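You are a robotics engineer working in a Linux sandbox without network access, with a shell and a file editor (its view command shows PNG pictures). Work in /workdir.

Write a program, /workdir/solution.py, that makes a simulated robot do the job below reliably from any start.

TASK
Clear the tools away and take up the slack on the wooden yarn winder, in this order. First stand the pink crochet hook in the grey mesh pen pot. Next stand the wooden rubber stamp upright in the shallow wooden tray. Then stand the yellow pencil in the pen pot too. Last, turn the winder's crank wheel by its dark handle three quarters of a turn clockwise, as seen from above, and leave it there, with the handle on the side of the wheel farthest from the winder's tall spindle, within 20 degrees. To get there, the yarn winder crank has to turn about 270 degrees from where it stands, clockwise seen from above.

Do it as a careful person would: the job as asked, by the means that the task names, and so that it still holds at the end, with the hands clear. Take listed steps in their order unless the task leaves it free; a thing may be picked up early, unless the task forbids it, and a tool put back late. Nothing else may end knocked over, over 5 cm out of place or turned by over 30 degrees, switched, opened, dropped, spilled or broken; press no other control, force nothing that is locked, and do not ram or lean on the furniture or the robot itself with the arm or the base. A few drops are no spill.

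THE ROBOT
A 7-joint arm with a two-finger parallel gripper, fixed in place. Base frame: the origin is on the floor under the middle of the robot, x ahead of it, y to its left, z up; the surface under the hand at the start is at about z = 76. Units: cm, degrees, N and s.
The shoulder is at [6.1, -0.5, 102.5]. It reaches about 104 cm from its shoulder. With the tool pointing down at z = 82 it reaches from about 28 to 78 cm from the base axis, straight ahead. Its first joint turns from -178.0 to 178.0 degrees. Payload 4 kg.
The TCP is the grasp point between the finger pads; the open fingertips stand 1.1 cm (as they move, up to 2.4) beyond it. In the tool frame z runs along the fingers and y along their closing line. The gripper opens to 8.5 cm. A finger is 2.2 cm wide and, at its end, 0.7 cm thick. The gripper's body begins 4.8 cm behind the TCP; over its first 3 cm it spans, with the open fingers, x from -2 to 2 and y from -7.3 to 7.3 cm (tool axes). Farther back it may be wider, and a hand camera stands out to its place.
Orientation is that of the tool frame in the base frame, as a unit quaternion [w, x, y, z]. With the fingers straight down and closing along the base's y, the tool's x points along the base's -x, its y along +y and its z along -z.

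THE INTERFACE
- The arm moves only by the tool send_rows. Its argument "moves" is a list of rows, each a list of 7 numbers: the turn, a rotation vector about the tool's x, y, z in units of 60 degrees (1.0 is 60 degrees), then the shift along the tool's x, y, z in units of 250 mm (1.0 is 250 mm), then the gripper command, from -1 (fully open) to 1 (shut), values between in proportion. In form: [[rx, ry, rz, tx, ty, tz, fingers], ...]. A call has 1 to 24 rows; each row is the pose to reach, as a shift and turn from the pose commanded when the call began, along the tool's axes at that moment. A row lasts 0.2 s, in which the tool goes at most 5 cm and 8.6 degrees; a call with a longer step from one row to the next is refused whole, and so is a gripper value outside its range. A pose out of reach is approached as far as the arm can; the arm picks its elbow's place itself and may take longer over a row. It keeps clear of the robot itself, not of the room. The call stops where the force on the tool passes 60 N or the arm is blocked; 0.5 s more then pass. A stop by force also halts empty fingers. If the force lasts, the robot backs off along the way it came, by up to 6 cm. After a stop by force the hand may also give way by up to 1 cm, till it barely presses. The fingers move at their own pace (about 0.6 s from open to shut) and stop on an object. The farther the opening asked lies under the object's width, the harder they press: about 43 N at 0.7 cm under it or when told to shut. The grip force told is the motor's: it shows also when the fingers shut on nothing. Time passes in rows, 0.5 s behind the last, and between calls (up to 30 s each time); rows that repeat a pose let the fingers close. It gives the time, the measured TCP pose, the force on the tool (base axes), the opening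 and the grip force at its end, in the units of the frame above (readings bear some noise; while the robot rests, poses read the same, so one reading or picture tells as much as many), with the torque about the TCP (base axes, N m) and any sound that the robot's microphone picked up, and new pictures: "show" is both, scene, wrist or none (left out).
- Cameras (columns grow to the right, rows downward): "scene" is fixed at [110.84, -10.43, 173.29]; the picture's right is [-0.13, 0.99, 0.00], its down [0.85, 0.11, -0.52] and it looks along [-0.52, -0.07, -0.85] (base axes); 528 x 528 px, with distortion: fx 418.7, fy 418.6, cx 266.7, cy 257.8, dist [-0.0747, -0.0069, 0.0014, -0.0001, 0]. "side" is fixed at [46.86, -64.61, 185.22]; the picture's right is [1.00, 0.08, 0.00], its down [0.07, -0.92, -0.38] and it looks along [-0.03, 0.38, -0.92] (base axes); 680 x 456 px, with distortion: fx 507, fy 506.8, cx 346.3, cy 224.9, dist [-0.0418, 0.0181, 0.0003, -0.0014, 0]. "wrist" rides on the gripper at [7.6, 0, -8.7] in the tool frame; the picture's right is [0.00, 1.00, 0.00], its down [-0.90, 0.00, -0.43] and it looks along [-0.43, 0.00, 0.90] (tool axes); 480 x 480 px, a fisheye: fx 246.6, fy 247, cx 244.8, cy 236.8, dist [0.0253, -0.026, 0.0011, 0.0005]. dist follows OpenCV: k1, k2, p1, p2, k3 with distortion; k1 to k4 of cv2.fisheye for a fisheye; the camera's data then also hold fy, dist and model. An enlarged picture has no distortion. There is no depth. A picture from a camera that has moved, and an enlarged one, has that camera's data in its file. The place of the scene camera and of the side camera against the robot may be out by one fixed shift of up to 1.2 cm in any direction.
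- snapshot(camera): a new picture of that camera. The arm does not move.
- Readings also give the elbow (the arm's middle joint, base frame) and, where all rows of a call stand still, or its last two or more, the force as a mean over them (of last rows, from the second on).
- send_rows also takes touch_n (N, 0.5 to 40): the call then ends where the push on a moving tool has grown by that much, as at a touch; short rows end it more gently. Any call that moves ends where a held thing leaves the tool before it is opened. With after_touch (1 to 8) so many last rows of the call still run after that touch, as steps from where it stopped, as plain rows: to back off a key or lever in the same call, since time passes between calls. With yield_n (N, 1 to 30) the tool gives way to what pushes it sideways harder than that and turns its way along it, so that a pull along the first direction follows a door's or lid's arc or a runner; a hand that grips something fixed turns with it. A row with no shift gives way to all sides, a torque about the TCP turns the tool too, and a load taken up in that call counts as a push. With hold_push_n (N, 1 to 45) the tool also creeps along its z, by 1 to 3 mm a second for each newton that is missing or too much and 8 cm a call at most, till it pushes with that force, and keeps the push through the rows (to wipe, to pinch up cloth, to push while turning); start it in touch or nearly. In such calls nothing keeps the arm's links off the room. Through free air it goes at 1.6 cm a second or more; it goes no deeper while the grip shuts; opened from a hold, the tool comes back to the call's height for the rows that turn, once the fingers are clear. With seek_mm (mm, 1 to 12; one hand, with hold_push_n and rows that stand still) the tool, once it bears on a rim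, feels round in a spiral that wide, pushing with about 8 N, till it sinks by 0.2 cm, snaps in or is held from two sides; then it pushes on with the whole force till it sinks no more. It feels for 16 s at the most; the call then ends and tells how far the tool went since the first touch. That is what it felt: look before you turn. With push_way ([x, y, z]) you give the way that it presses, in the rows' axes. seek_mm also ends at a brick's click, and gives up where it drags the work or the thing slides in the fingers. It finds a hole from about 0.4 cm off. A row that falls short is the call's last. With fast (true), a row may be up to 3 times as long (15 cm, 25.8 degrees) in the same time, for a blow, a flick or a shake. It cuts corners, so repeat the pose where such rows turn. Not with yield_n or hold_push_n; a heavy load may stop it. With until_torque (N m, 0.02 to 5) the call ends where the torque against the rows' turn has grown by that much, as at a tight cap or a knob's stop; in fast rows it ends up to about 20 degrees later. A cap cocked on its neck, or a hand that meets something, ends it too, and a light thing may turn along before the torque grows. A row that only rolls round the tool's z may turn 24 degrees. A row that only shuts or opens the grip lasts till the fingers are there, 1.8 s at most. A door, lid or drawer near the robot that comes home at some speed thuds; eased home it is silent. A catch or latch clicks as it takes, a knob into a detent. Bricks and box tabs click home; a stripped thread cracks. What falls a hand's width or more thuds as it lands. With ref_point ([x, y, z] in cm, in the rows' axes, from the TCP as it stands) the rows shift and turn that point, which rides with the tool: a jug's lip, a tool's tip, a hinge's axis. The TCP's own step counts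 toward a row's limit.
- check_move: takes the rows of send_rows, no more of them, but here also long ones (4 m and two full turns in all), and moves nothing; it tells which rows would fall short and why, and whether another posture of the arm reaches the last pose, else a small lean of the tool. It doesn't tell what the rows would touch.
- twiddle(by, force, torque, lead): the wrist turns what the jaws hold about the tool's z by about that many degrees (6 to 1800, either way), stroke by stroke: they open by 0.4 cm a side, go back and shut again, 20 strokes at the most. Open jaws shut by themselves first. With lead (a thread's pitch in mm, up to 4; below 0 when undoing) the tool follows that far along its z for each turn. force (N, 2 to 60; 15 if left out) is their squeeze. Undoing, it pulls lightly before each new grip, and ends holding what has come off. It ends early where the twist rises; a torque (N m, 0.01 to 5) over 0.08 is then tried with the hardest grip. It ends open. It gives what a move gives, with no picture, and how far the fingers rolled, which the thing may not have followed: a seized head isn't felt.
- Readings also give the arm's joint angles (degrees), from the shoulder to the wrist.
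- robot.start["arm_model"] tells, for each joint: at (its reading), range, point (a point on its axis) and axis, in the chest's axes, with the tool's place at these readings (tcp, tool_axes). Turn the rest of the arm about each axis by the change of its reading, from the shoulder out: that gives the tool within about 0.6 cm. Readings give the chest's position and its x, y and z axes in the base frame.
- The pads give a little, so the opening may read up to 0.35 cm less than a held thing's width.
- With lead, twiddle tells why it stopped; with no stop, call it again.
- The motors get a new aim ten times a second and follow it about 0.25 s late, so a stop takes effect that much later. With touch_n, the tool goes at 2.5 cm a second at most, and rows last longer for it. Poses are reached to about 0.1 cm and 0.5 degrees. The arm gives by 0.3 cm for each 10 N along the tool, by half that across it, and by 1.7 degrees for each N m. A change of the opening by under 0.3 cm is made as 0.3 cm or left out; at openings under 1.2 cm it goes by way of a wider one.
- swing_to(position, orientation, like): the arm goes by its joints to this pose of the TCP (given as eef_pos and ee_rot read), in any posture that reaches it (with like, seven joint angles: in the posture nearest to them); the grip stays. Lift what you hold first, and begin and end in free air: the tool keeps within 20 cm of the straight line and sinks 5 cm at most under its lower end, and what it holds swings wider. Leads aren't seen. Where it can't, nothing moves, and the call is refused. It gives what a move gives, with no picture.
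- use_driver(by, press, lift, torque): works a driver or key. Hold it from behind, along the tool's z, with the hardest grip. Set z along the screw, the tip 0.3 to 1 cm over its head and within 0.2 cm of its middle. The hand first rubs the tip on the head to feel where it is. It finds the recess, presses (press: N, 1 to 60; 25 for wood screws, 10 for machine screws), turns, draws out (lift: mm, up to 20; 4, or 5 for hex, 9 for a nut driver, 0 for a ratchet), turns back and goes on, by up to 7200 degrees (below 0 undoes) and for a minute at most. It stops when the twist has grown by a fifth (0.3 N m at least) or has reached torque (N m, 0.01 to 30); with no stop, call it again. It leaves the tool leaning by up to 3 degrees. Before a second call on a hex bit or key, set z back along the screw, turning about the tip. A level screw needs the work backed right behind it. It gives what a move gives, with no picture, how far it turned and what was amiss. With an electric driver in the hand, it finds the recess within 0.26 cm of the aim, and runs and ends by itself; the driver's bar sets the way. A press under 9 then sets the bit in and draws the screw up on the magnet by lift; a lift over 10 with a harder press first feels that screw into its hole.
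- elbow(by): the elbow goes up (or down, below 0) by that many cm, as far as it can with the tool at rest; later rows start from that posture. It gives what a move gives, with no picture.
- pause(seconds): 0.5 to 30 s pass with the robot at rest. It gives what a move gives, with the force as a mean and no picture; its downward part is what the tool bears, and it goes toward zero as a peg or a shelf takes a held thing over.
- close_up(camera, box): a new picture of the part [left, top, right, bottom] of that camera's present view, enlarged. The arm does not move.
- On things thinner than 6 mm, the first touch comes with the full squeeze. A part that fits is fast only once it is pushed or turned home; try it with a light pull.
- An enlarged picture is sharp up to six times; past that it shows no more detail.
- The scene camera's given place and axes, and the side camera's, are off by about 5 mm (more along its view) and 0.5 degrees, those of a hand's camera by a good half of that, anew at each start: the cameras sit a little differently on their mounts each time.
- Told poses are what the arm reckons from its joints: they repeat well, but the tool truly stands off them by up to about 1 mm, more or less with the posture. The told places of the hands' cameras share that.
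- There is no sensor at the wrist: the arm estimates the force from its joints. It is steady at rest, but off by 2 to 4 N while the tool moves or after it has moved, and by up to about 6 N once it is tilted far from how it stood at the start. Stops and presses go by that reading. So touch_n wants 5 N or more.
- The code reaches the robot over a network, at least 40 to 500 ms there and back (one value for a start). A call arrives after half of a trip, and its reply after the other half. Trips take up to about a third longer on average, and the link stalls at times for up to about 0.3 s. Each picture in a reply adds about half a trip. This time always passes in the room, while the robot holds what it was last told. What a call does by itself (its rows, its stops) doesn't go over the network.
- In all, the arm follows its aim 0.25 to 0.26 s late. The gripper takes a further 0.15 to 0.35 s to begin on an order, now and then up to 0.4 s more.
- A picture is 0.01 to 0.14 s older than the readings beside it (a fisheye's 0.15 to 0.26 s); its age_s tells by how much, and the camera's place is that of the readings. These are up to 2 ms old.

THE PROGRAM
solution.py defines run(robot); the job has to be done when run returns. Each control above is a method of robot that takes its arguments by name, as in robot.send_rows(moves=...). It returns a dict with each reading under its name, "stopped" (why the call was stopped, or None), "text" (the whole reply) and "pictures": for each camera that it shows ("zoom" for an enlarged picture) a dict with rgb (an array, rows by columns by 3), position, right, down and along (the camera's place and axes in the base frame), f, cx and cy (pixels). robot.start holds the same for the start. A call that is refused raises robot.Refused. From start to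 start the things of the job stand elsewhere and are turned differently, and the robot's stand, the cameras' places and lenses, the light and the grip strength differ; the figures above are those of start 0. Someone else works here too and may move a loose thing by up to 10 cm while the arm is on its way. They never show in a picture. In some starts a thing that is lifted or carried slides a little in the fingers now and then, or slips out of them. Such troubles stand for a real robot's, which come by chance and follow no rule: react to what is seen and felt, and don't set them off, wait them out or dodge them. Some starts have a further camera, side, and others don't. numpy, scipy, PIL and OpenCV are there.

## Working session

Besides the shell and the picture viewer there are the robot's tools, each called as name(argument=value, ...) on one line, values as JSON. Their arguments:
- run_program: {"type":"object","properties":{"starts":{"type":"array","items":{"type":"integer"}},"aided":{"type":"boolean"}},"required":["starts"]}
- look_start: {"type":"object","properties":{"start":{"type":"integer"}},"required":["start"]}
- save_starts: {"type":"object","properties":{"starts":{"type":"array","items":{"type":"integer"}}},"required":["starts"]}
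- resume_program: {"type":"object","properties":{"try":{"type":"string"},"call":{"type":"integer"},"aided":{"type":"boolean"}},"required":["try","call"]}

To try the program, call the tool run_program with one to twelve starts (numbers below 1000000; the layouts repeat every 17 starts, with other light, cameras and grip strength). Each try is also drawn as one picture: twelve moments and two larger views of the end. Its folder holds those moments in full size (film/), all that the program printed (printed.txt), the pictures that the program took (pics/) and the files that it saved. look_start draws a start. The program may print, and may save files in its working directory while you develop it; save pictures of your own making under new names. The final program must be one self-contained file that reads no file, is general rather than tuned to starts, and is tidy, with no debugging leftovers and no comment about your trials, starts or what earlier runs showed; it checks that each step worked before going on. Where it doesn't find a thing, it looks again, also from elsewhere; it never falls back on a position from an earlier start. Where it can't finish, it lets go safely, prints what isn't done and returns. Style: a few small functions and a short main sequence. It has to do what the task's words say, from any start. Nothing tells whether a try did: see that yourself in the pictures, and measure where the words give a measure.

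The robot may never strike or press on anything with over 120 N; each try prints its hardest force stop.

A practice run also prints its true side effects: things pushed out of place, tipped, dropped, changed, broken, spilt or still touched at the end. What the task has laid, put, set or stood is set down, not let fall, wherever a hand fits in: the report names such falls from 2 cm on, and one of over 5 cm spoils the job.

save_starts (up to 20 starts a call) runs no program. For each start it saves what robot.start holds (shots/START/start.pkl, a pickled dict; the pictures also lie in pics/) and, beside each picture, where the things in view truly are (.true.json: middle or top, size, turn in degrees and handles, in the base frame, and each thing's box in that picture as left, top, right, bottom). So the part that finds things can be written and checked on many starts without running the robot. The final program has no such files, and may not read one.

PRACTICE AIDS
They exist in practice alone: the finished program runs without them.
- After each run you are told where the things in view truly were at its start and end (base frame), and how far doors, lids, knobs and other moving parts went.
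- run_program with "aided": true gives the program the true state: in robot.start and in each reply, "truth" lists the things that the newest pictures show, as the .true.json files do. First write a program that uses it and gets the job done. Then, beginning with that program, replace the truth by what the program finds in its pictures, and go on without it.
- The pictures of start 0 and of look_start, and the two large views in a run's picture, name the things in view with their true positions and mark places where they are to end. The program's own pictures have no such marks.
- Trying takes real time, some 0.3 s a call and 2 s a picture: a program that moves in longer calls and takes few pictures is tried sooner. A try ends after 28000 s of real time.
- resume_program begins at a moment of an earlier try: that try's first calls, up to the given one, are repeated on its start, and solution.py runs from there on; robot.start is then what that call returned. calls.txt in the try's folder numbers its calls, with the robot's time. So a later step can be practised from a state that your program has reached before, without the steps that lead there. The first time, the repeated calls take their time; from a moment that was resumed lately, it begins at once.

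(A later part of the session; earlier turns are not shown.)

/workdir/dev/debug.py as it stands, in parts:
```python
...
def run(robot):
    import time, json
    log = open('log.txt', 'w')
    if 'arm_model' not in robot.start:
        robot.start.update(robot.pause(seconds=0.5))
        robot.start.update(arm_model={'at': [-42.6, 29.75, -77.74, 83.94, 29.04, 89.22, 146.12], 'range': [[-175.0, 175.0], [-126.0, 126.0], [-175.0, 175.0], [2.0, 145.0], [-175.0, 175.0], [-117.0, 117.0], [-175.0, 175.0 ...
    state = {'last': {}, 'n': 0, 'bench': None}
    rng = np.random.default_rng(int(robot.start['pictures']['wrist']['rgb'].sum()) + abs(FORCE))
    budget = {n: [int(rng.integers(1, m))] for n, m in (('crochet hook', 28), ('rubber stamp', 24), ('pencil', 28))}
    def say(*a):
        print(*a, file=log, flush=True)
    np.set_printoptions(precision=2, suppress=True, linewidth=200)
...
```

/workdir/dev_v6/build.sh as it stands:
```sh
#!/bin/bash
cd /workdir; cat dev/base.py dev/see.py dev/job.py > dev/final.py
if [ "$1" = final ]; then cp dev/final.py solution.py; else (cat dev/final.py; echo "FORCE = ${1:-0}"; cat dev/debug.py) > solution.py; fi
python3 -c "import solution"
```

```bash
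cd /workdir && cat dev/base.py dev/see.py
```

```text
"""Stands the crochet hook and the pencil in the pen pot and the stamp in the tray, then turns the winder's crank.

Lengths are in cm and angles in degrees; a pose is a 4 x 4 matrix in the base frame.
"""
import collections
import contextlib
import heapq
import itertools

import cv2
import numpy as np
from scipy.interpolate import RegularGridInterpolator, interp1d
from scipy.ndimage import map_coordinates, maximum_filter
from scipy.optimize import minimize
from scipy.spatial import ConvexHull, cKDTree
from scipy.spatial.transform import Rotation, Slerp

TABLE = 76.0        # height of the table top
FULL_OPENING = 8.5  # of the gripper
LIFT = 12.0         # how far above a grasp the hand arrives
BALL = 2.35         # from the stamp's middle to the middle of its ball
CRANK = 3.6         # from the wheel's axis to its handle
CRANK_LAG = 7.0     # how far the handle trails the hand that leads it
FAINT = 0.3         # the lowest score that counts as a match


class Trouble(Exception):
    """A step did not work out."""


# ---------------------------------------------------------------- geometry

def shift(x=0.0, y=0.0, z=0.0):
    pose = np.eye(4)
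    pose[:3, 3] = x, y, z
    return pose


def turn(axes, *angles):
    pose = np.eye(4)
    pose[:3, :3] = Rotation.from_euler(axes, angles, degrees=True).as_matrix().reshape(3, 3)
    return pose


def about(pose, rotation):
    """The pose turned about its own origin."""
    return shift(*pose[:3, 3]) @ rotation @ shift(*-pose[:3, 3]) @ pose


def apply(pose, points):
    return np.asarray(points, float) @ pose[:3, :3].T + pose[:3, 3]


def upright(pose):
    return pose[2, 2] > 0.9


def azimuth(vector):
    return np.degrees(np.arctan2(vector[1], vector[0]))


def wrap(angle):
    return (angle + 180) % 360 - 180


def ramp(values, none, full):
    return np.clip((values - none) / (full - none), 0, 1)


def hand_pose(point, heading, lean, roll=0, at=(0, 0, 0)):
    """The hand with its spot `at` on `point`, its camera towards `heading` and its fingers leaning that way."""
    return shift(*point) @ turn("ZYX", heading, -lean, 180 + roll) @ shift(*-np.array(at, float))


def bearings(pose, at, twist):
    """A hand pose as azimuth, radius and height of its spot `at`, its twist (the turn nearest `twist`) and its tilt."""
    point = apply(pose, at)
    axes = (turn("Z", -azimuth(point)) @ pose)[:3, :3]
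    tilt = Rotation.align_vectors([axes[:, 2]], [[0, 0, -1]])[0]
    twist += wrap(azimuth(tilt.inv().apply(axes[:, 0])) - twist)
    return np.array([azimuth(point), np.hypot(*point[:2]), point[2], twist, *tilt.as_rotvec()])


def from_bearings(at, yaw, radius, height, twist, *tilt):
    pose = shift(radius, 0, height)
    pose[:3, :3] = Rotation.from_rotvec(tilt).as_matrix()
    return turn("Z", yaw) @ pose @ hand_pose((0, 0, 0), twist, 0, at=at)


def box(x, y, z, step=0.5):
    """Points on the faces of a box with the given spans."""
    grid = np.meshgrid(*[np.linspace(a, b, int((b - a) / step) + 2) for a, b in (x, y, z)], indexing="ij")
    points = np.stack(grid, -1)
    return np.vstack([np.take(points, [0, -1], axis).reshape(-1, 3) for axis in range(3)])


def lathe(profile, x=0.0, y=0.0, step=0.5):
    """Points on an upright round shape with the given (radius, height) profile."""
    rings = np.vstack([np.linspace(a, b, int(np.hypot(*np.subtract(b, a)) / step) + 2)
                       for a, b in zip(profile, profile[1:])])
    around = np.linspace(0, 2 * np.pi, max(12, int(2 * np.pi * rings[:, 0].max() / step)), endpoint=False)
    return np.vstack([np.c_[x + r * np.cos(around), y + r * np.sin(around), 0 * around + z] for r, z in rings])


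def gripper_parts(opening):
    """The convex parts of the gripper in the tool frame: pads, links, knuckles and palm."""
    pad = opening / 2
    finger = [box((-1.1, 1.1), (pad, pad + 0.75), (-1.4, 2.4)), box((-0.9, 0.9), (pad, pad + 1.5), (-1.4, 1), 1),
              box((-1.4, 1.4), (pad, pad + 3), (-4.5, -1.4), 1), box((-2, 2), (2, pad / 2 + 5.4), (-9, -4.5), 1)]
    return finger + [part * [1, -1, 1] for part in finger] + [lathe([(0, -4.8), (2, -4.8), (3.8, -9.8)], step=1.5)]


def hand_points(opening):
    """The outline of the gripper, its cameras and the wrist in the tool frame."""
    return np.vstack(gripper_parts(opening) + [box((-5.3, 9.7), (-1.7, 1.7), (-12, -8), 1),
                                               box((0, 7.7), (-4.5, 4.5), (-16.5, -13), 1.5),
                                               lathe([(3.8, -9.8), (3.8, -24), (6, -27), (6, -35)], step=1.5)])


# ---------------------------------------------------------------- the arm

class Arm:
    """The robot's arm: its last readings, its joint angles for a pose, and its moves."""

    def __init__(self, robot):
        self.robot, self.now, self.opening = robot, robot.start, FULL_OPENING
        model = robot.start["arm_model"]
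        joints = np.array(model["point"] + [model["tcp"]]) + robot.start["chest position"]
        self.shoulder = np.append(joints[0, :2], joints[1, 2])
        self.links = np.linalg.norm(np.diff(joints[[1, 3, 5, 7]], axis=0), axis=1)
        self.limits = np.array(model["range"])
        self.limits[4], self.limits[5, 0] = (-110, 110), 0

    @property
    def pose(self):
        pose = shift(*self.now["eef_pos"])
        pose[:3, :3] = Rotation.from_quat(self.now["ee_rot"], scalar_first=True).as_matrix()
        return pose

    def postures(self, poses):
        """Joint angles [posture, pose, joint] for several places of the elbow, with the wrist bent downward."""
        upper, fore, hand = self.links
        wrist = poses[:, :3, 3] - hand * poses[:, :3, 2] - self.shoulder
        span = np.linalg.norm(wrist, axis=1)
        bend = np.arccos(np.clip((span ** 2 - upper ** 2 - fore ** 2) / (2 * upper * fore), -1, 1))
        pitch = np.arccos(wrist[:, 2] / span) - np.arctan2(fore * np.sin(bend), upper + fore * np.cos(bend))
        elbow_up = Rotation.from_euler("ZY", np.c_[np.arctan2(wrist[:, 1], wrist[:, 0]), pitch])
        tool = Rotation.from_matrix(poses[:, :3, :3]) * Rotation.from_euler("Z", np.pi)
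        found = []
        for swivel in np.radians([0.1, 15, -15, 30, -30]):
            arm = Rotation.from_rotvec(swivel * wrist / span[:, None]) * elbow_up
            root = arm.as_euler("ZYZ", degrees=True) * [1, 1, -1]
            root = np.where(np.abs(root[:, 2:]) > 110, root * [1, -1, 1] + [180, 0, 180], root)
            end = ((arm * Rotation.from_euler("Y", bend[:, None])).inv() * tool).as_euler("ZYZ", degrees=True)
            found.append(wrap(np.c_[root, np.degrees(bend), end * [-1, 1, -1]]))
        return np.array(found)

    def ease(self, paths):
        """For each path of poses, the joint angles to begin it with and its strain: near 0 if easy, 2 at a limit."""
        joints = self.postures(paths.reshape(-1, 4, 4)).reshape(-1, *paths.shape[:2], 7)
        room = np.minimum(joints - self.limits[:, 0], self.limits[:, 1] - joints).min(axis=(2, 3))
        jump = np.abs(np.diff(joints, axis=2, prepend=joints[:, :, :1])).max(axis=(2, 3))
        travel = np.abs(joints[:, :, 0] - self.now["joint angles"]).max(axis=2)
        strain = np.exp((10 - room) / 8) + (jump / 60) ** 4 + (travel + np.abs(joints[:, :, 0, 2])) / 1000
        strain += 10 * (room < 3)
        return joints[strain.argmin(axis=0), np.arange(len(paths)), 0], strain.min(axis=0)

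    def move(self, *poses, pace=3.5, **options):
        """Goes through the poses at `pace` cm a row; tells why it stopped early, if it did."""
        poses = np.array([self.pose, *poses])
        points, turns = poses[:, :3, 3], Rotation.from_matrix(poses[:, :3, :3])
        effort = np.maximum(np.linalg.norm(np.diff(points, axis=0), axis=1) / pace,
                            np.degrees((turns[:-1].inv() * turns[1:]).magnitude()) / 7)
        times = np.append(0, np.cumsum(effort + 1e-6))
        ticks = np.linspace(0, times[-1], int(times[-1]) + 2)[1:]
        for some in np.array_split(ticks, np.ceil(len(ticks) / 24)):
            back, aims = np.linalg.inv(self.pose), interp1d(times, points, axis=0)(some)
            twists = Rotation.from_matrix(back[:3, :3]) * Slerp(times, turns)(some)
            rows = np.c_[twists.as_rotvec(degrees=True) / 60, apply(back, aims) / 25,
                         np.full(len(some), 1 - 2 * self.opening / FULL_OPENING)]
            self.now = self.robot.send_rows(moves=rows.tolist(), **options)
            if self.now["stopped"]:
                return self.now["stopped"]
            askew = (twists[-1].inv() * Rotation.from_matrix((back @ self.pose)[:3, :3])).magnitude()
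            if np.linalg.norm(aims[-1] - self.now["eef_pos"]) > 1.2 or askew > 0.06:
                return "the arm fell short"
        return None

    def swing(self, goal, joints):
        """Goes to the goal in the posture nearest these joint angles, if the robot finds a way."""
        quaternion = Rotation.from_matrix(goal[:3, :3]).as_quat(scalar_first=True)
        with contextlib.suppress(self.robot.Refused):
            self.now = self.robot.swing_to(position=goal[:3, 3].tolist(), orientation=quaternion.tolist(),
                                           like=joints.tolist())

    def grip(self, opening):
        """Drives the fingers to the opening; tells how wide they then are."""
        self.opening = min(opening, FULL_OPENING)
        self.now = self.robot.send_rows(moves=[[0] * 6 + [1 - 2 * self.opening / FULL_OPENING]] * 2)
        return self.now["grip_width"]


# ---------------------------------------------------------------- the things

def rod(first, last, radius):
    """Points on a round stick along x."""
    return apply(turn("Y", 90), lathe([(radius, first), (radius, last)]))


def turned(pose, step, period=360):
    """The pose at each `step` of a turn about the vertical."""
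    return [turn("Z", yaw) @ pose for yaw in range(0, period, step)]


class Thing:
    """A thing's look: convex `parts` in its colour, convex `other` parts, and the ways it may rest on the table.

    It is matched on a grid of `cell` cm, and a match that scores `sure` or more leaves no doubt.
    """

    def __init__(self, name, colour, parts, other=(), rests=(), cell=0.15, sure=0.36, walls=None):
        self.name, self.colour, self.rests, self.cell, self.sure = name, colour, rests, cell, sure
        self.points = np.vstack(walls or [*parts, *other])
        self.parts, self.other = [[part[ConvexHull(part).vertices] for part in group] for group in (parts, other)]
        self.radius = np.linalg.norm(self.points, axis=1).max()


HOOK = Thing("crochet hook", "pink", [rod(-7.5, 7.5, 0.3)], rests=turned(shift(z=0.3), 4, 180))
PENCIL = Thing("pencil", "yellow", [rod(-6.8, 6.8, 0.4)], [rod(-8.6, 8.6, 0.4)], turned(shift(z=0.4), 4, 180))
STAMP = Thing("rubber stamp", "wood",
              [lathe([(1.4 * np.sin(angle), BALL - 1.45 * np.cos(angle)) for angle in np.linspace(0.4, np.pi, 7)]),
               lathe([(0.7, -1.7), (0.7, 1.2)]), box((-3, 3), (-1.4, 1.4), (-3.4, -1.7))],
              [box((-2.9, 2.9), (-1.3, 1.3), (-3.8, -3.4))],
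              turned(shift(z=3.8), 15, 180) + turned(shift(z=1.4) @ turn("X", 90), 15)
              + turned(shift(z=2.25) @ turn("Y", 111), 15))
POT = Thing("pen pot", "grey",
            [lathe([(0, 0), (4, 0), (4, 0.8)])]
            + [apply(pose, box((3.85, 4.12), (-0.7, 0.7), (8.9, 9.8))) for pose in turned(np.eye(4), 20)],
            [lathe([(4, 0), (4.12, 9.8)])], [np.eye(4)], sure=0.62, walls=[lathe([(4, 0), (4.1, 9.8), (3.7, 9.8)])])
TRAY = Thing("tray", "wood", [box((-13, 13), (-8.5, 8.5), (0, 3))], rests=turned(np.eye(4), 6, 180), cell=0.3,
             sure=0.55, walls=[wall * [side, side, 1] for side in (1, -1) for wall in
                               (box((12.2, 13), (-8.5, 8.5), (0, 3)), box((-13, 13), (7.7, 8.5), (0, 3)))])
WINDER = Thing("yarn winder", "wood",
               [box((-6.7, 23.3), (-4, 4), (0, 1.6)), lathe([(4.6, 2.2), (4.6, 3.4), (0, 3.4)]),
                lathe([(4.2, 3.3), (4.2, 3.8), (0, 3.8)], x=12), lathe([(1.9, 3.8), (1.5, 12.5), (0, 12.5)], x=12)],
               [lathe([(0.2, 1.6), (0.2, 7.4), (0.8, 8.2), (0, 9)], x=22)], turned(np.eye(4), 6), cell=0.25, sure=0.55)
HANDLE = Thing("crank handle", "dark", [lathe([(0.6, 3.4), (0.97, 8.2), (0.6, 9), (0, 9.2)])], cell=0.12, sure=0.4)
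GIFT = Thing("gift box", "red", [box((-6.7, 6.7), (-6.7, 6.7), (0, 8.2))], rests=turned(np.eye(4), 10, 90), cell=0.3)


# ---------------------------------------------------------------- seeing

def project(picture, points):
    """The columns and rows at which the points appear in the picture."""
    axes = np.array([picture["right"], picture["down"], picture["along"]])
    x, y, z = np.moveaxis((points - picture["position"]) @ axes.T, -1, 0)
    across = np.hypot(x, y) + 1e-9
    angle = np.minimum(np.arctan2(across, z), 1.3)
    k = picture["dist"]
    if picture["model"] == "fisheye":
        radius = angle * np.polyval([k[3], k[2], k[1], k[0], 1], angle ** 2)
    else:
        radius = np.tan(angle) * np.polyval([k[4], k[1], k[0], 1], np.minimum(np.tan(angle) ** 2, 1))
    return np.float32([picture["cx"] + picture["f"] * radius * x / across,
                       picture["cy"] + picture["fy"] * radius * y / across])


def draw(outlines, shape):
    """A mask with the convex outlines filled in."""
    mask = np.zeros(shape, np.uint8)
    for outline in outlines:
        cv2.fillConvexPoly(mask, cv2.convexHull(np.ascontiguousarray(outline * 16, np.int32)), 255, cv2.LINE_AA, 4)
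    return np.float32(mask) / 255


def disc(radius):
    return cv2.getStructuringElement(cv2.MORPH_ELLIPSE, (2 * round(radius) + 1,) * 2)


def tones(picture, xs, ys):
    """Lightness, warmth (red over blue) and rosiness (lack of green) on a grid on the table, as logarithms."""
    x, y = np.meshgrid(xs, ys)
    rgb = cv2.remap(picture["rgb"], *project(picture, np.dstack([x, y, 0 * x + TABLE])), cv2.INTER_LINEAR)
    red, green, blue = np.moveaxis(np.log(rgb.astype(np.float32) + 4), -1, 0)
    return np.dstack([(red + green + blue) / 3, red - blue, (red + blue) / 2 - green])


def colours(picture, xs, ys):
    """How much each spot of a grid on the table shows each colour, judged against the table's own brown."""
    around = np.arange(-50, 50, 1.0)
    sample = tones(picture, xs.mean() + around, ys.mean() + around).reshape(-1, 3)
    brown = sample[(sample[:, 0] > 4) & (np.abs(sample[:, 1] - 0.4) < 0.3) & (np.abs(sample[:, 2]) < 0.08)]
    if len(brown) < 100:
        brown = sample
    table = np.median(brown[brown[:, 1] >= np.percentile(brown[:, 1], 40)], axis=0)
    light, warm, rosy = np.moveaxis(tones(picture, xs, ys) - table, -1, 0)
    lit = ramp(light, -0.9, -0.6)
    return {"pink": ramp(rosy, 0.04, 0.22) * ramp(warm, 0.45, 0.25) * lit,
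            "red": ramp(rosy, 0.15, 0.3) * ramp(warm, 0.25, 0.45),
            "yellow": ramp(rosy, -0.07, -0.2) * ramp(warm, -0.3, -0.15) * lit,
            "wood": ramp(warm + 0.35 * light - rosy, 0.06, 0.2) * ramp(np.abs(rosy), 0.2, 0.14) * lit,
            "grey": (ramp(warm, -0.12, -0.3) * ramp(np.abs(rosy - 0.02), 0.1, 0.06)
                     * ramp(np.abs(light - 0.1), 0.65, 0.45)),
            "dark": ramp(light - 3 * rosy, -0.05, -0.45) * ramp(warm, -0.25, -0.1),
            "clutter": ramp(np.abs(warm) + 2 * np.abs(rosy) + 0.25 * np.abs(light), 0.14, 0.26),
            "hidden": ramp(light, -0.5, -0.7) * ramp(warm, -0.1, -0.2)}


def edges(image):
    """The direction of an image's edges as two layers, with the angle doubled; of length near 1 at distinct edges."""
    dy, dx = np.gradient(np.atleast_3d(cv2.GaussianBlur(image, (0, 0), 0.8)), axis=(0, 1))
    strength = (dx ** 2 + dy ** 2).sum(axis=2) + 0.015 ** 2
    return [(dx ** 2 - dy ** 2).sum(axis=2) / strength, (2 * dx * dy).sum(axis=2) / strength]


def edge_score(layers, whole, ball):
    """How well the edge layers follow both the ball's outline and the rest of the whole outline."""
    template, near = edges(0.04 * (whole + ball)), cv2.dilate(ball, disc(3))
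    weights = [part / (np.hypot(*template) * part).sum() for part in (near, 1 - near)]
    first, second = [sum(cv2.matchTemplate(layer, line * weight, cv2.TM_CCORR) for layer, line in zip(layers, template))
                     for weight in weights]
    return 1.5 * np.sqrt(first.clip(0) * second.clip(0))


def climb(score, guess, step):
    """The highest score near the guess, and the values that have it."""
    simplex = guess + step * np.eye(len(guess) + 1, len(guess), -1)
    best = minimize(lambda values: -score(*values), guess, method="Nelder-Mead",
                    options={"initial_simplex": simplex, "xatol": 0.03, "fatol": 0.001})
    return -best.fun, best.x


class View:
    """A picture laid flat on the table around a spot, for matching one thing's outline against it.

    The match goes by colour and leaves out what is hidden, such as the pot's floor under the sticks.
    In close pictures of the stamp it goes by edges too, as the tray is of the same wood.
    """

    def __init__(self, picture, thing, centre, reach, covers=()):
        self.thing, self.eye = thing, np.asarray(picture["position"])
        close = self.eye[2] < TABLE + 60
        self.cell, self.corner = thing.cell * (1 if close else 2), np.asarray(centre[:2]) - reach
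        xs, ys = self.corner[:, None] + np.arange(0, 2 * reach, self.cell)
        found = colours(picture, xs, ys)
        seen = 1 - found["hidden"]
        if thing is POT:
            seen = seen * (1 - cv2.dilate(np.maximum(found["pink"], found["yellow"]), disc(1)))
        for cover, pose in covers:
            outline = draw([self.flatten(pose, part) for part in cover.parts], seen.shape)
            seen = seen * (1 - cv2.dilate(outline, disc(0.3 / self.cell)))
        layers = [found[thing.colour], 1]
        if close and thing is STAMP:
            layers += [layer - cv2.GaussianBlur(layer, (0, 0), 5) for layer in edges(tones(picture, xs, ys))]
        self.layers = [np.float32(layer * seen) for layer in layers]

    def flatten(self, pose, points):
        """The cells of the view in which the points appear."""
        points = apply(pose, points)
        spread = (self.eye[2] - TABLE) / np.maximum(self.eye[2] - points[:, 2:], 3)
        return (self.eye[:2] + (points[:, :2] - self.eye[:2]) * spread - self.corner) / self.cell

    def match(self, pose, slack=0):
        """The best score within `slack` cells of the pose, and the pose moved there."""
        outlines = [self.flatten(pose, part) for part in self.thing.parts + self.thing.other]
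        low = np.floor(np.vstack(outlines).min(axis=0)).astype(int) - 5
        size = np.ceil(np.vstack(outlines).max(axis=0)).astype(int) + 5 - low
        if size.max() > 2 * len(self.layers[0]):
            return 0.0, pose
        outlines, count = [outline - low for outline in outlines], len(self.thing.parts)
        inside = draw(outlines[:count], size[::-1])
        whole = np.maximum(inside, draw(outlines[count:], size[::-1]))
        ring = cv2.dilate(whole, disc(4)) - whole
        colour, seen, *lines = [cv2.warpAffine(layer, np.c_[np.eye(2), slack - low], (size + 2 * slack).tolist(),
                                               flags=cv2.INTER_NEAREST) for layer in self.layers]
        (on, on_seen), (off, off_seen) = [[cv2.matchTemplate(layer, mask / mask.sum(), cv2.TM_CCORR)
                                           for layer in (colour, seen)] for mask in (inside, ring)]
        score = on / (0.2 + 0.8 * on_seen) - (off + 0.4 * (1 - off_seen) ** 2) / (0.2 + 0.8 * off_seen)
        if lines:
            ball = draw(outlines[:1], size[::-1])
            score = (score.clip(0) * (1 - off) + edge_score(lines, whole, ball) * (1 + off)) / 2
        row, column = np.unravel_index(score.argmax(), score.shape)
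        return float(score.max()), shift((column - slack) * self.cell, (row - slack) * self.cell) @ pose

    def refine(self, pose):
        """The best score near the pose, and the pose that has it."""
        def moved(x, y, yaw):
            return shift(x, y) @ about(pose, turn("Z", 5 * yaw))

        for slack in (8, 4):
            pose = self.match(pose, slack)[1]
        score, change = climb(lambda *change: self.match(moved(*change))[0], np.zeros(3), 0.4)
        return score, moved(*change)


def search(picture, thing, centre, reach, covers=()):
    """The best score for the thing within `reach` of `centre`, and the pose that has it."""
    view = View(picture, thing, centre, reach + 2 * thing.radius, covers)
    tiles = int(np.ceil(reach / max((view.eye[2] - TABLE) / 10, thing.radius / 2)))
    offsets = (np.arange(tiles) * 2 + 1 - tiles) * reach / tiles
    window = int(2 * (reach / tiles + thing.radius) / view.cell)
    amount = cv2.boxFilter(np.float32(view.layers[0] > 0.5), -1, (window, window), normalize=False) * view.cell ** 2
    found = []
    for x, y in itertools.product(centre[0] + offsets, centre[1] + offsets):
        column, row = np.int32(([x, y] - view.corner) / view.cell)
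        if amount[row, column] > thing.radius / 5:
            found += [view.match(shift(x, y, TABLE) @ rest, int(reach / tiles / view.cell) + 2) for rest in thing.rests]
    found.sort(key=lambda match: -match[0])
    return max((view.refine(pose) for _, pose in found[:6]), key=lambda match: match[0], default=(0, None))


def find_handle(picture, winder):
    """How clearly the picture shows the crank's handle, and at what angle from the spindle's side, anticlockwise."""
    view = View(picture, HANDLE, winder[:2, 3], 25)
    circle = [winder @ pose for pose in turned(shift(CRANK), 6)]
    score, pose = view.refine(max(circle, key=lambda pose: view.match(pose, 2)[0]))
    spot = (np.linalg.inv(winder) @ pose)[:2, 3]
    return score * (abs(np.hypot(*spot) - CRANK) < 1), azimuth(spot)


def find(picture, thing, centre, reach, covers=()):
    """Like `search`, but it also tells the winder's two ends apart, by the handle."""
    score, pose = search(picture, thing, centre, reach, covers)
    if thing is WINDER and score > FAINT:
        ways = [(score, pose), View(picture, thing, pose[:2, 3], 45).refine(pose @ shift(16.6) @ turn("Z", 180))]
        pose = max(ways, key=lambda way: way[0] + find_handle(picture, way[1])[0])[1]
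    return score, pose


def find_standing(pictures, stick, pot):
    """The best score that all the pictures give to the stick leaning in the pot, and its pose."""
    views = [View(picture, stick, pot[:2, 3], 35) for picture in pictures]

    def leaning(x, y, towards):
        way = np.array([3.3 * np.cos(towards / 3.3) - x, 3.3 * np.sin(towards / 3.3) - y, 9.2])
        return (shift(*pot[:3, 3]) @ shift(x, y, 0.6) @ turn("ZY", azimuth(way), azimuth((np.hypot(*way[:2]), -way[2])))
                @ shift(stick.radius))

    def score(*lean):
        return min(view.match(leaning(*lean), 3)[0] for view in views) - max(np.hypot(*lean[:2]) - 3.4, 0)

    feet = [foot for foot in itertools.product(np.linspace(-3.2, 3.2, 5), repeat=2) if np.hypot(*foot) < 3.6]
    leans = [(*foot, towards) for foot in feet for towards in np.arange(0, 20.7, 0.8)]
    best, lean = climb(score, max(leans, key=lambda lean: score(*lean)), 0.6)
    return best, leaning(*lean)


def droop(angle):
    """A turn of what the fingertips hold, in the tool frame."""
    return shift(z=2) @ turn("Y", -angle) @ shift(z=-2)


def find_droop(picture, stick, hand, held):
    """The droop from the pose `held` that puts the stick's far end where its colour ends in the picture."""
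    view = View(picture, stick, (hand @ held)[:2, 3], 40)
    end = apply(held, (stick.parts[0][:, 0].max() * np.sign(held[0, 0]), 0, 0))
    across, angles = end + np.outer(np.linspace(-0.6, 0.6, 13), (0, 1, 0)), np.arange(-25, 50, 0.5)
    cells = np.array([view.flatten(hand @ droop(angle), across) for angle in angles])
    shown = map_coordinates(view.layers[0], cells.T[::-1], order=1).max(axis=0)
    return angles[np.cumsum(0.4 - shown).argmax()]


def find_tumbled(pictures, thing, pose):
    """The best score and pose for a thing that may lean or lie on something, from two pictures taken side by side."""
    views = [View(picture, thing, pose[:2, 3], 20) for picture in pictures]

    def matches(*rotation):
        tried = shift(*pose[:2, 3])
        tried[:3, :3] = Rotation.from_rotvec(np.divide(rotation, 10)).as_matrix()
        tried[2, 3] = TABLE - apply(tried, thing.points)[:, 2].min()
        return [view.match(tried, 18) for view in views]

    def score(*rotation):
        return np.mean([match[0] for match in matches(*rotation)])

    tilts = [turn("XY", x, y) for x in range(0, 91, 30) for y in range(-120, 121, 30)]
    rotations = Rotation.from_matrix([tried[:3, :3] for tilt in tilts for tried in turned(tilt, 15)]).as_rotvec() * 10
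    guesses = sorted(rotations, key=lambda rotation: -score(*rotation))[:4]
    best, rotation = max((climb(score, guess, 1.5) for guess in guesses), key=lambda found: found[0])
    found = [tried for _, tried in matches(*rotation)]
    rays = [tried[:3, 3] - view.eye for tried, view in zip(found, views)]
    depth = np.linalg.lstsq(np.c_[rays[0], -rays[1]], views[1].eye - views[0].eye, rcond=None)[0][0]
    return best, shift(*(min(depth, 1) - 1) * rays[0]) @ found[0]
```

```bash
cd /workdir && sed -i "s/if 'arm_model' not in robot.start:/if 'wrist' not in (robot.start.get('pictures') or {}):/" dev/debug.py && dev/build.sh && ls runs | tail -12 && cat dev/summ.py && sed -n 50,62p runs/022_start51010/calls.txt
```

```text
020_start20408
021_start20407
021_start20408
022_start51009
022_start51010
022_start51011
022_start51012
022_start51013
022_start51014
022_start51015
022_start51016
023_start51010
import sys,re,glob,numpy as np
# compact view of a run's log: grips, slides, moves, stops, checks
for pat in sys.argv[1:]:
  for d in sorted(glob.glob(f'runs/{pat}*')):
    print('==',d); last=None; n=''; prevw=None; out=[]
    for l in open(d+'/log.txt'):
        l=l.rstrip()
        m=re.match(r'(\d+) (\w+) ([\d.]+) \[(.*?)\] F \[(.*?)\] w ([\d.-]+) ([\d.-]+) q \[.*?\] ?(.*)',l)
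        if m:
            n=m[1]; z=float(m[4].split(',')[2]); w=float(m[6]); f=float(m[7]); F=np.linalg.norm(eval(m[5]))
            if prevw is not None and (f>3 or prevf>3) and (abs(w-prevw)>.12 or abs(f-prevf)>3) and f>3: out.append(f'{n}:grip {w} {f}N')
            if F>12: out.append(f'{n}:F{F:.0f}')
            if m[8].strip() and 'changed by as much' not in m[8]: out.append(f'{n}:STOP z{z:.1f} {m[8][:70]}')
            prevw,prevf=w,f; continue
        if 'inhand' in l:
            v=np.array([float(x) for x in re.search(r'\[(.*?)\]',l)[1].split()]); rest=l.split(']',1)[1]
            if last is None or np.abs(v-last).max()>.3: out.append(f'{n}:hand{v.round(1)}{rest}'); last=v
        elif 'MOVED' in l: out.append(f'{n}:'+re.sub(r'\s+',' ',l.strip()))
        elif 'TEXT' in l or 'REFUSED' in l: out.append(f'{n}:'+l.strip()[:150])
        elif 'dragged' in l or 'NO PLAN' in l: out.append(f'{n}:'+l.split('(')[0].strip())
        elif 'set_down' in l: last=None; out.append('DOWN\n')
        elif l.strip().startswith(('in_pot','in_tray','note')): out.append(l.strip().split('(')[0])
        elif 'crank ' in l and 'search' not in l: out.append(l.strip())
        elif 'search' in l:
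            m=re.search(r'search (.*?) ([\d.]+) \[.*err \[(.*?)\]',l)
            if not m: out.append(f'{n}:'+l.strip()[:30])
            elif n and (float(m[2])<.5 or np.hypot(*map(float,m[3].split()))>1.1): out.append(f'{n}:see {m[1]} {m[2]} err[{m[3]}]')
    print(' '.join(out))
50 136.3 s send_rows
51 139.8 s send_rows
52 141.3 s send_rows
53 143.5 s send_rows
54 144.8 s pause
55 145.0 s snapshot
56 148.9 s send_rows
57 150.2 s pause
58 150.5 s snapshot
59 161.4 s send_rows
60 162.6 s pause
61 162.9 s snapshot
62 168.5 s send_rows
```

resume_program(try="022_start51010", call=57, aided=true)

```text
start 51010: the program ran to its end; ended at 578 s after 162 calls; force stops 0; side effects: none; picture: runs/024_start51010/film.png
truly, at the start (base frame, cm): crochet hook middle [33.1, 45.8, 76.3], turned 167.0 degrees; pot top [48.4, 52.2, 76.4], turned -85.0 degrees; rubber stamp middle [62.9, 40.6, 79.8], turned 99.0 degrees; wooden tray top [42.9, 74.4, 76.3], turned -86.0 degrees; pencil middle [35.6, 26.3, 76.4], turned 52.0 degrees; yarn winder crank middle [72.1, 24.5, 79.4], turned to 0.0 degrees (shut 0.0, open 360.0); pen pot middle [48.4, 52.2, 80.9], turned -85.0 degrees; index card middle [52.5, 39.5, 76.1], turned -87.0 degrees; wooden tray middle [42.9, 74.4, 77.5], turned -86.0 degrees; ink pad middle [56.5, 25.0, 76.8], turned -90.0 degrees
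truly, at the end (base frame, cm): crochet hook middle [48.3, 53.0, 82.7], turned 96.0 degrees; pot top [48.4, 52.0, 76.4], turned -85.0 degrees; rubber stamp middle [43.2, 74.7, 80.2], turned -69.0 degrees; wooden tray top [42.9, 74.4, 76.3], turned -86.0 degrees; pencil middle [49.3, 53.7, 83.7], turned 102.0 degrees; yarn winder crank middle [72.5, 24.1, 79.4], turned to 266.5 degrees (shut 0.0, open 360.0); yarn winder spindle middle [72.5, 36.5, 83.0], turned to 799.5 degrees (shut 0.0, open 360.0); loose yarn middle [66.9, 45.9, 79.4]; ink pad middle [56.5, 25.0, 76.8], turned -90.0 degrees; index card middle [52.5, 39.5, 76.1], turned -87.0 degrees; box lid middle [86.5, 47.5, 83.1], turned -86.0 degrees; gift box middle [86.5, 47.5, 80.1], turned -86.0 degrees; pen pot middle [48.4, 52.0, 80.9], turned -85.0 degrees; desk lamp middle [99.5, 39.4, 98.8], turned -165.0 degrees; desk lamp switch middle [96.9, 31.2, 78.2], slid to -0.0 (shut 0.0, open 0.2); kitchen scale tare button middle [88.9, 59.5, 77.9], slid to -0.0 (shut 0.0, open 0.2)
truly, parts that move: yarn winder crank turns from 0 (shut) to 360 (open) degrees: 0 at the start, -1 to 266.5 on the way, 266.5 at the end; yarn winder spindle turns from 0 (shut) to 360 (open) degrees: 0 at the start, -3.1 to 799.5 on the way, 799.5 at the end; desk lamp switch slides from 0 (shut) to 2 (open) mm: -0 at the start, -0 to -0 on the way, -0 at the end; kitchen scale tare button slides from 0 (shut) to 2 (open) mm: -0 at the start, -0 to -0 on the way, -0 at the end; cream second upper arch turns from 0 (shut) to 180 (open) degrees: 168 at the start, 168 to 168 on the way, 168 at the end; cream second lower arch turns from 0 (shut) to 180 (open) degrees: 168 at the start, 168 to 168 on the way, 168 at the end
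the rubber stamp is not where it was
Done.
```

```bash
cd /workdir && python3 dev/summ.py 024; grep -n "plan\|dragged\|tumbled" runs/024_start51010/log.txt | cut -c1-260
```

```text
== runs/024_start51010
17:plan NO PLAN 20:grip 0.0 24.9N note the rubber stamp is not where it was  40:grip 2.31 34.8N 41:grip 2.08 34.2N 41:hand[-0.1 -0.1  1. ] 82 [89.8, 96.2] 45:MOVED rubber stamp [36.8, 44.5, 77.9] -> [36.8 44.6 77.4] -131.0 90 DOWN
 65:grip 2.87 35.2N 66:hand[ 0.1 -0.2  0.5] 49 [87.8, 96.6] DOWN
 75:see rubber stamp 0.40 err[ 0.04 -0.04] 92:grip 0.76 34.6N 95:hand[ 0.5 -0.2  0.2] 70 [88.6, 105.0] 103:MOVED pencil [49.4, 53.3, 84.5] -> [49.3 53.7 83.7] 102.0 60 DOWN
 119:grip 1.91 16.6N crank -1.0 crank 58.8 crank 59.0 130:grip 1.88 17.9N crank 59.1 crank 124.7 crank 125.4 141:grip 1.85 17.6N crank 124.9 crank 196.7 crank 197.1 152:grip 1.91 17.8N crank 199.1 153:grip 1.91 21.5N crank 266.4 crank 266.5 note Done.
40:     find_tumbled 0.50 [53.75 61.46 77.69] yaw -33 z [-0.54 -0.84 -0.01] err [-0.15 -0.14] (11.7s)
41:     plan NO PLAN (1.0s)
42:     plan [55.07 63.22 81.71] head 41 lean 30 roll 0 w None cost 0.30 q [ 44.  62.  -0.  32. -23.  66.  51.] -> [59.31 58.97 81.71] head 45 lean 30 roll 0 cost 1.72 q [ 39.  63.  -0.  30. -24.  69.  56.] (0.5s)
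56:     find_tumbled 0.50 [53.74 61.47 77.74] yaw -32 z [-0.53 -0.85 -0.02] err [-0.16 -0.13] (11.9s)
57:     plan [56.43 62.43 79.44] head 104 lean -14 roll 16 w 2.1 cost 2.29 q [56. 72. -0. 10. 14. 81. 93.] -> [36.06 46.9  79.44] head 179 lean -14 roll 16 cost 3.50 q [  78.   39.   48.   94.  -57.   59. -138.] (1.3s)
89:     find_tumbled 0.61 [36.59 44.5  77.82] yaw 49 z [ 0.75 -0.66 -0.01] err [-0.21 -0.1 ] (9.4s)
90:     plan [38.8  42.6  78.78] head -88 lean -30 roll 0 w 2.8 cost 0.18 q [ 36.  42.  -0.  78. -31.  70. -63.] -> [41.8  73.88 83.01] head -42 lean 61 roll 1 cost 0.01 q [ 87.  63.  17.  51.  53.  50. -93.] (1.1s)
122:     plan [39.51 31.3  78.64] head -167 lean 25 roll 0 w 0.75 cost 0.00 q [  63.   51.   39.   69.  -20.   93. -155.] -> [49.25 53.41 91.02] head -127 lean -45 roll 0 cost 0.12 q [ 34.  40.  -0.  68. -48.  60. -93.] (1.0s)
```

View /workdir/runs/024_start51010/film.png

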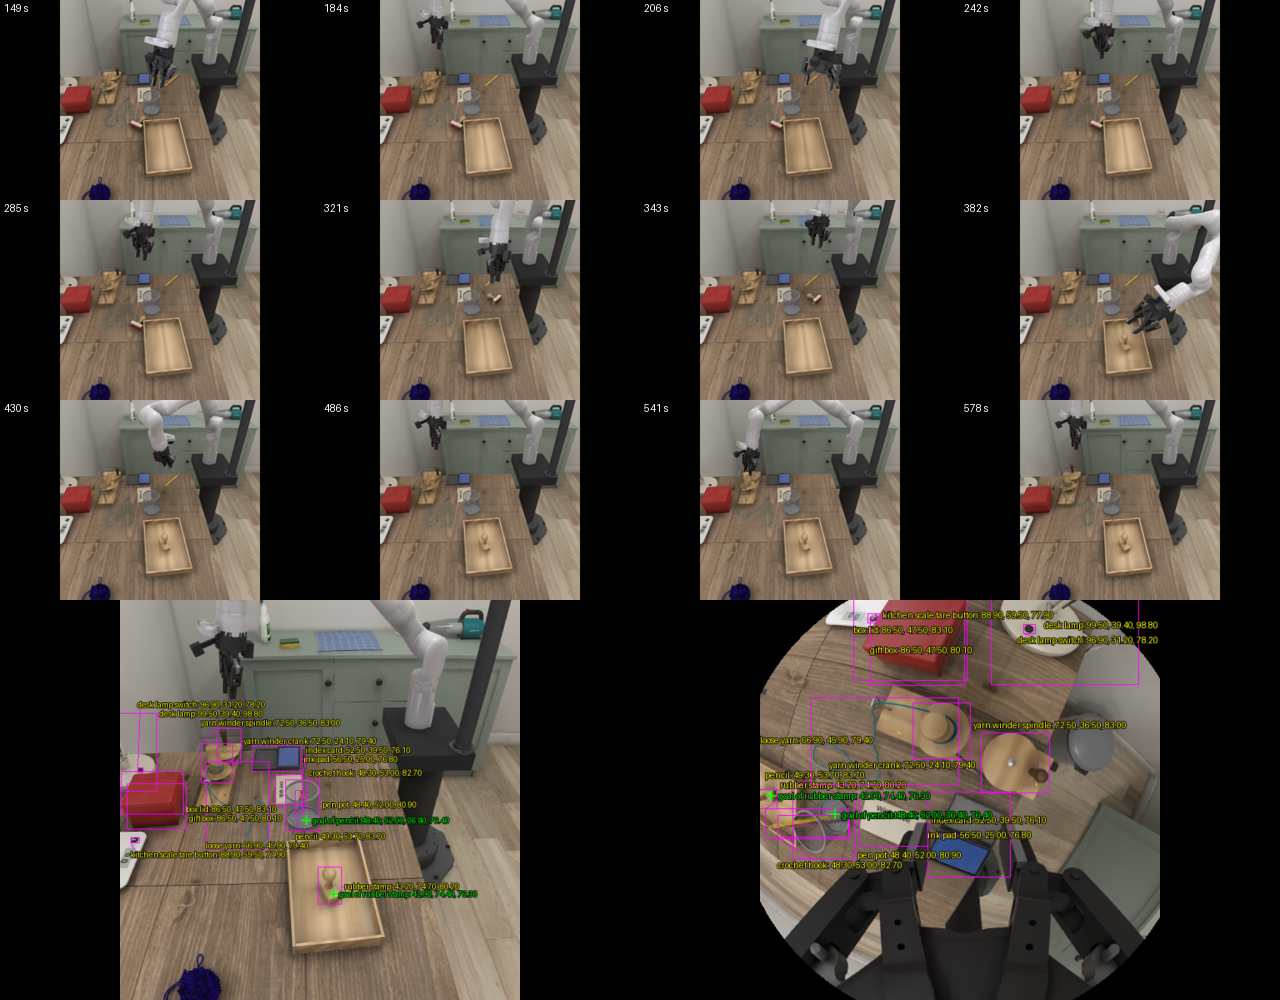

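```bash
cd /workdir && sed -n 36,62p runs/024_start51010/log.txt | cut -c1-260; ls runs/024_start51010/pics | head -30; cat dev/t_case.py dev/t_land.py
```

```text
16 snapshot wrist
     search rubber stamp 0.51 [53.79 61.49 77.4 ] yaw -33 up 0.0 err [-0.11 -0.11] (8.4s)
17 send_ 222.5 [52.42, 42.25, 102.26] F [1.6, 0.0, -1.1] w 8.48 0.0 q [42, 38, 0, 56, 0, 75, -3]  
19 snapshot wrist
     find_tumbled 0.50 [53.75 61.46 77.69] yaw -33 z [-0.54 -0.84 -0.01] err [-0.15 -0.14] (11.7s)
     plan NO PLAN (1.0s)
     plan [55.07 63.22 81.71] head 41 lean 30 roll 0 w None cost 0.30 q [ 44.  62.  -0.  32. -23.  66.  51.] -> [59.31 58.97 81.71] head 45 lean 30 roll 0 cost 1.72 q [ 39.  63.  -0.  30. -24.  69.  56.] (0.5s)
20 send_ 242.2 [52.52, 42.14, 102.29] F [0.9, -0.2, -0.7] w 0.0 24.9 q [42, 38, 0, 56, 0, 75, -3]  
21 send_ 244.6 [55.2, 63.3, 93.61] F [1.0, -0.2, 0.1] w 0.0 24.9 q [40, 63, -19, 31, -4, 65, 46]  
23 snapshot wrist
     note the rubber stamp is not where it was (0.03)
24 send_ 248.1 [55.18, 63.27, 93.62] F [0.5, -0.5, -0.6] w 2.48 0.0 q [40, 63, -19, 31, -4, 65, 46]  
25 send_ 250.2 [37.36, 65.1, 100.87] F [0.9, -0.8, -0.9] w 2.48 0.1 q [64, 46, -2, 47, 4, 67, -6]  
27 snapshot wrist
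     search tray 0.69 [42.75 74.31 76.  ] yaw 94 up 1.0 err [-0.15 -0.09] (2.5s)
28 send_ 256.3 [47.39, 54.33, 100.94] F [2.5, -0.5, -0.8] w 2.48 0.0 q [53, 39, -1, 60, 2, 61, -5]  
30 snapshot wrist
     search rubber stamp 0.50 [53.77 61.5  77.4 ] yaw -33 up 0.0 err [-0.13 -0.1 ] (7.9s)
31 send_ 267.6 [52.47, 42.25, 102.39] F [0.6, -1.0, -1.3] w 2.48 0.2 q [43, 38, 1, 57, 0, 75, -3]  
33 snapshot wrist
     find_tumbled 0.50 [53.74 61.47 77.74] yaw -32 z [-0.53 -0.85 -0.02] err [-0.16 -0.13] (11.9s)
     plan [56.43 62.43 79.44] head 104 lean -14 roll 16 w 2.1 cost 2.29 q [56. 72. -0. 10. 14. 81. 93.] -> [36.06 46.9  79.44] head 179 lean -14 roll 16 cost 3.50 q [  78.   39.   48.   94.  -57.   59. -138.] (1.3s)
34 send_ 284.7 [52.47, 42.29, 102.37] F [0.7, -0.8, -1.3] w 4.29 0.0 q [43, 38, 1, 57, 0, 75, -3]  
35 send_ 288.9 [56.39, 62.44, 91.38] F [1.7, -0.5, -0.8] w 4.29 0.0 q [56, 73, -10, 7, 23, 83, 93]  
37 snapshot wrist
     track rubber stamp 0.54 moved 0.2 err [-0.24  0.08] (0.2s)
38 send_ 292.3 [56.32, 62.6, 83.46] F [1.8, -0.6, -0.1] w 4.29 0.0 q [54, 72, -9, 25, 24, 68, 88]  
077_scene.json
077_scene.png
078_side.json
078_side.png
079_wrist.json
079_wrist.png
083_wrist.json
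083_wrist.png
088_wrist.json
088_wrist.png
091_wrist.json
091_wrist.png
095_wrist.json
095_wrist.png
098_wrist.json
098_wrist.png
102_wrist.json
102_wrist.png
107_wrist.json
107_wrist.png
111_wrist.json
111_wrist.png
115_wrist.json
115_wrist.png
118_wrist.json
118_wrist.png
123_wrist.json
123_wrist.png
140_wrist.json
140_wrist.png
import sys; sys.path.insert(0,'dev')
from t_plan import *
from data import masked
d='runs/022_start51010/pics/'
def scene(a='078',c='081'):
    b,T=bench_for(10); b.robot.start['pictures']={k:__import__('cam').load(d+'000_'+k) for k in('scene','side')}
    P=lambda f,w=5:masked(d+f+'_wrist.png',w)[0]
    b.places[POT]=find(P('044',3),POT,(48,52),8)[1]; b.places[TRAY]=find(P('071'),TRAY,(43,74),8)[1]
    b.places[HOOK]=find_standing([P('044',3),P('048',3)],HOOK,b.places[POT])[1]
    s=find(P(a),STAMP,(54,61),8)[1]; sc,b.places[STAMP]=find_tumbled([P(a),P(c)],STAMP,s); b.picture=P(c)
    print(sc,b.places[STAMP][:3,3],b.places[STAMP][:3,2],b.places[STAMP][:3,0],'tray',b.places[TRAY][:2,3],azimuth(b.places[TRAY][:,0]))
    return b
def why(b,th=STAMP,n=10):
    P=b.places[th]; G=list(b.weigh(th,stamp_grasps(th,P)))
    paths=np.array([[shift(z=h)@o.pose for h in (LIFT,8,5,2.5,1,0)] for o in G]); j,st=b.arm.ease(paths)
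    obs={t.name[-4:]:cKDTree(apply(p,t.points)) for t,p in b.places.items() if t is not th}; rows=[]
    for o,s,p in zip(G,st,paths):
        if s<10:
            hand=hand_points(o.opening); low=apply(p[-1],hand)[:,2].min()-TABLE; pts=np.vstack([apply(q,hand) for q in p])
            gaps={k:round(float(ob.query(pts,distance_upper_bound=4)[0].min()),2) for k,ob in obs.items()}; gap=min(gaps.values())
            rows.append((o.cost+s+np.exp((.9-gap)/.35)+10*(low<-.1),o.cost,s,low,{k:v for k,v in gaps.items() if v<2},hp(o.pose),o.width))
    rows.sort(key=lambda r:r[0]); print(len(G),len(rows))
    for r in rows[:n]: print('   ',np.round(r[:4],2),*r[4:])
if __name__=='__main__':
    for a,c in (('078','081'),('089','093')):
        b=scene(a,c); why(b,n=7); print([(round(c,1),s.round()) for c,s in b.open_spots(STAMP)])
        try: print(simulate(b,STAMP,stamp_grasps,None))
        except Trouble as e: print(e)
# random landings of a dropped stamp along its way to the tray: is there a plan, and how tight is it?
import sys,re; sys.path.insert(0,'dev')
from t_plan import *
def setup(k):
    rng=np.random.default_rng(k); s=k%17; b,T=bench_for(s); tray=b.places[TRAY]; pot=b.places[POT]
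    b.places[HOOK]=pot@turn('Z',rng.uniform(0,360))@shift(-3,0,.6)@turn('Y',-57)@shift(7.5)
    a,c=b.places[STAMP][:2,3],tray[:2,3]; ob=cKDTree(b.obstacles(STAMP)); kind=['flat','flat','end','flat','up'][k%5]
    while True:
        t=rng.uniform(.15,1.05); az=azimuth(a)+t*wrap(azimuth(c)-azimuth(a)); r=np.hypot(*a)*(1-t)+t*np.hypot(*c)
        xy=apply(turn('Z',az),(r,0,0))[:2]+rng.normal(0,4,2)
        rest={'flat':shift(z=1.4)@turn('X',90),'end':shift(z=2.25)@turn('Y',111),'up':shift(z=3.8)}[kind]
        P=shift(*xy,76.1)@turn('Z',rng.uniform(0,360))@rest
        w=(np.linalg.inv(b.places[WINDER])@P)[:2,3]; g=(np.linalg.inv(b.places[GIFT])@P)[:2,3]
        if np.hypot(*(xy-pot[:2,3]))<5 or (-7<w[0]<24 and abs(w[1])<5) or np.abs(g).max()<7: continue
        gap=ob.query(apply(P,STAMP.points))[0].min()
        if .25<gap<(1.5 if k%2 else 99): break
    b.places[STAMP]=P; loc=(np.linalg.inv(tray)@P)[:2,3]
    return b,f'{k} s{s} {kind} tray{loc.round(0)} pot {np.hypot(*(xy-pot[:2,3])):.0f} gap {gap:.1f} r{np.hypot(*xy):.0f} ball {wrap(azimuth(P[:3,2])-azimuth(P[:3,3])):.0f}:'
def case(k):
    b,out=setup(k)
    for i in range(5):
        t=time.time()
        try: again,line=simulate(b,STAMP,stamp_grasps,None)
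        except Trouble as e: return out+' FAIL'
        out+=' ['+re.sub(r' +',' ',line[7:line.index('| route')])+f' {time.time()-t:.0f}s]'
        if not again: return out
    return out+' LOOP'
if __name__=='__main__':
    with Pool(2) as P:
        for l in P.imap(case,eval(sys.argv[1])): print(l,flush=True)
```

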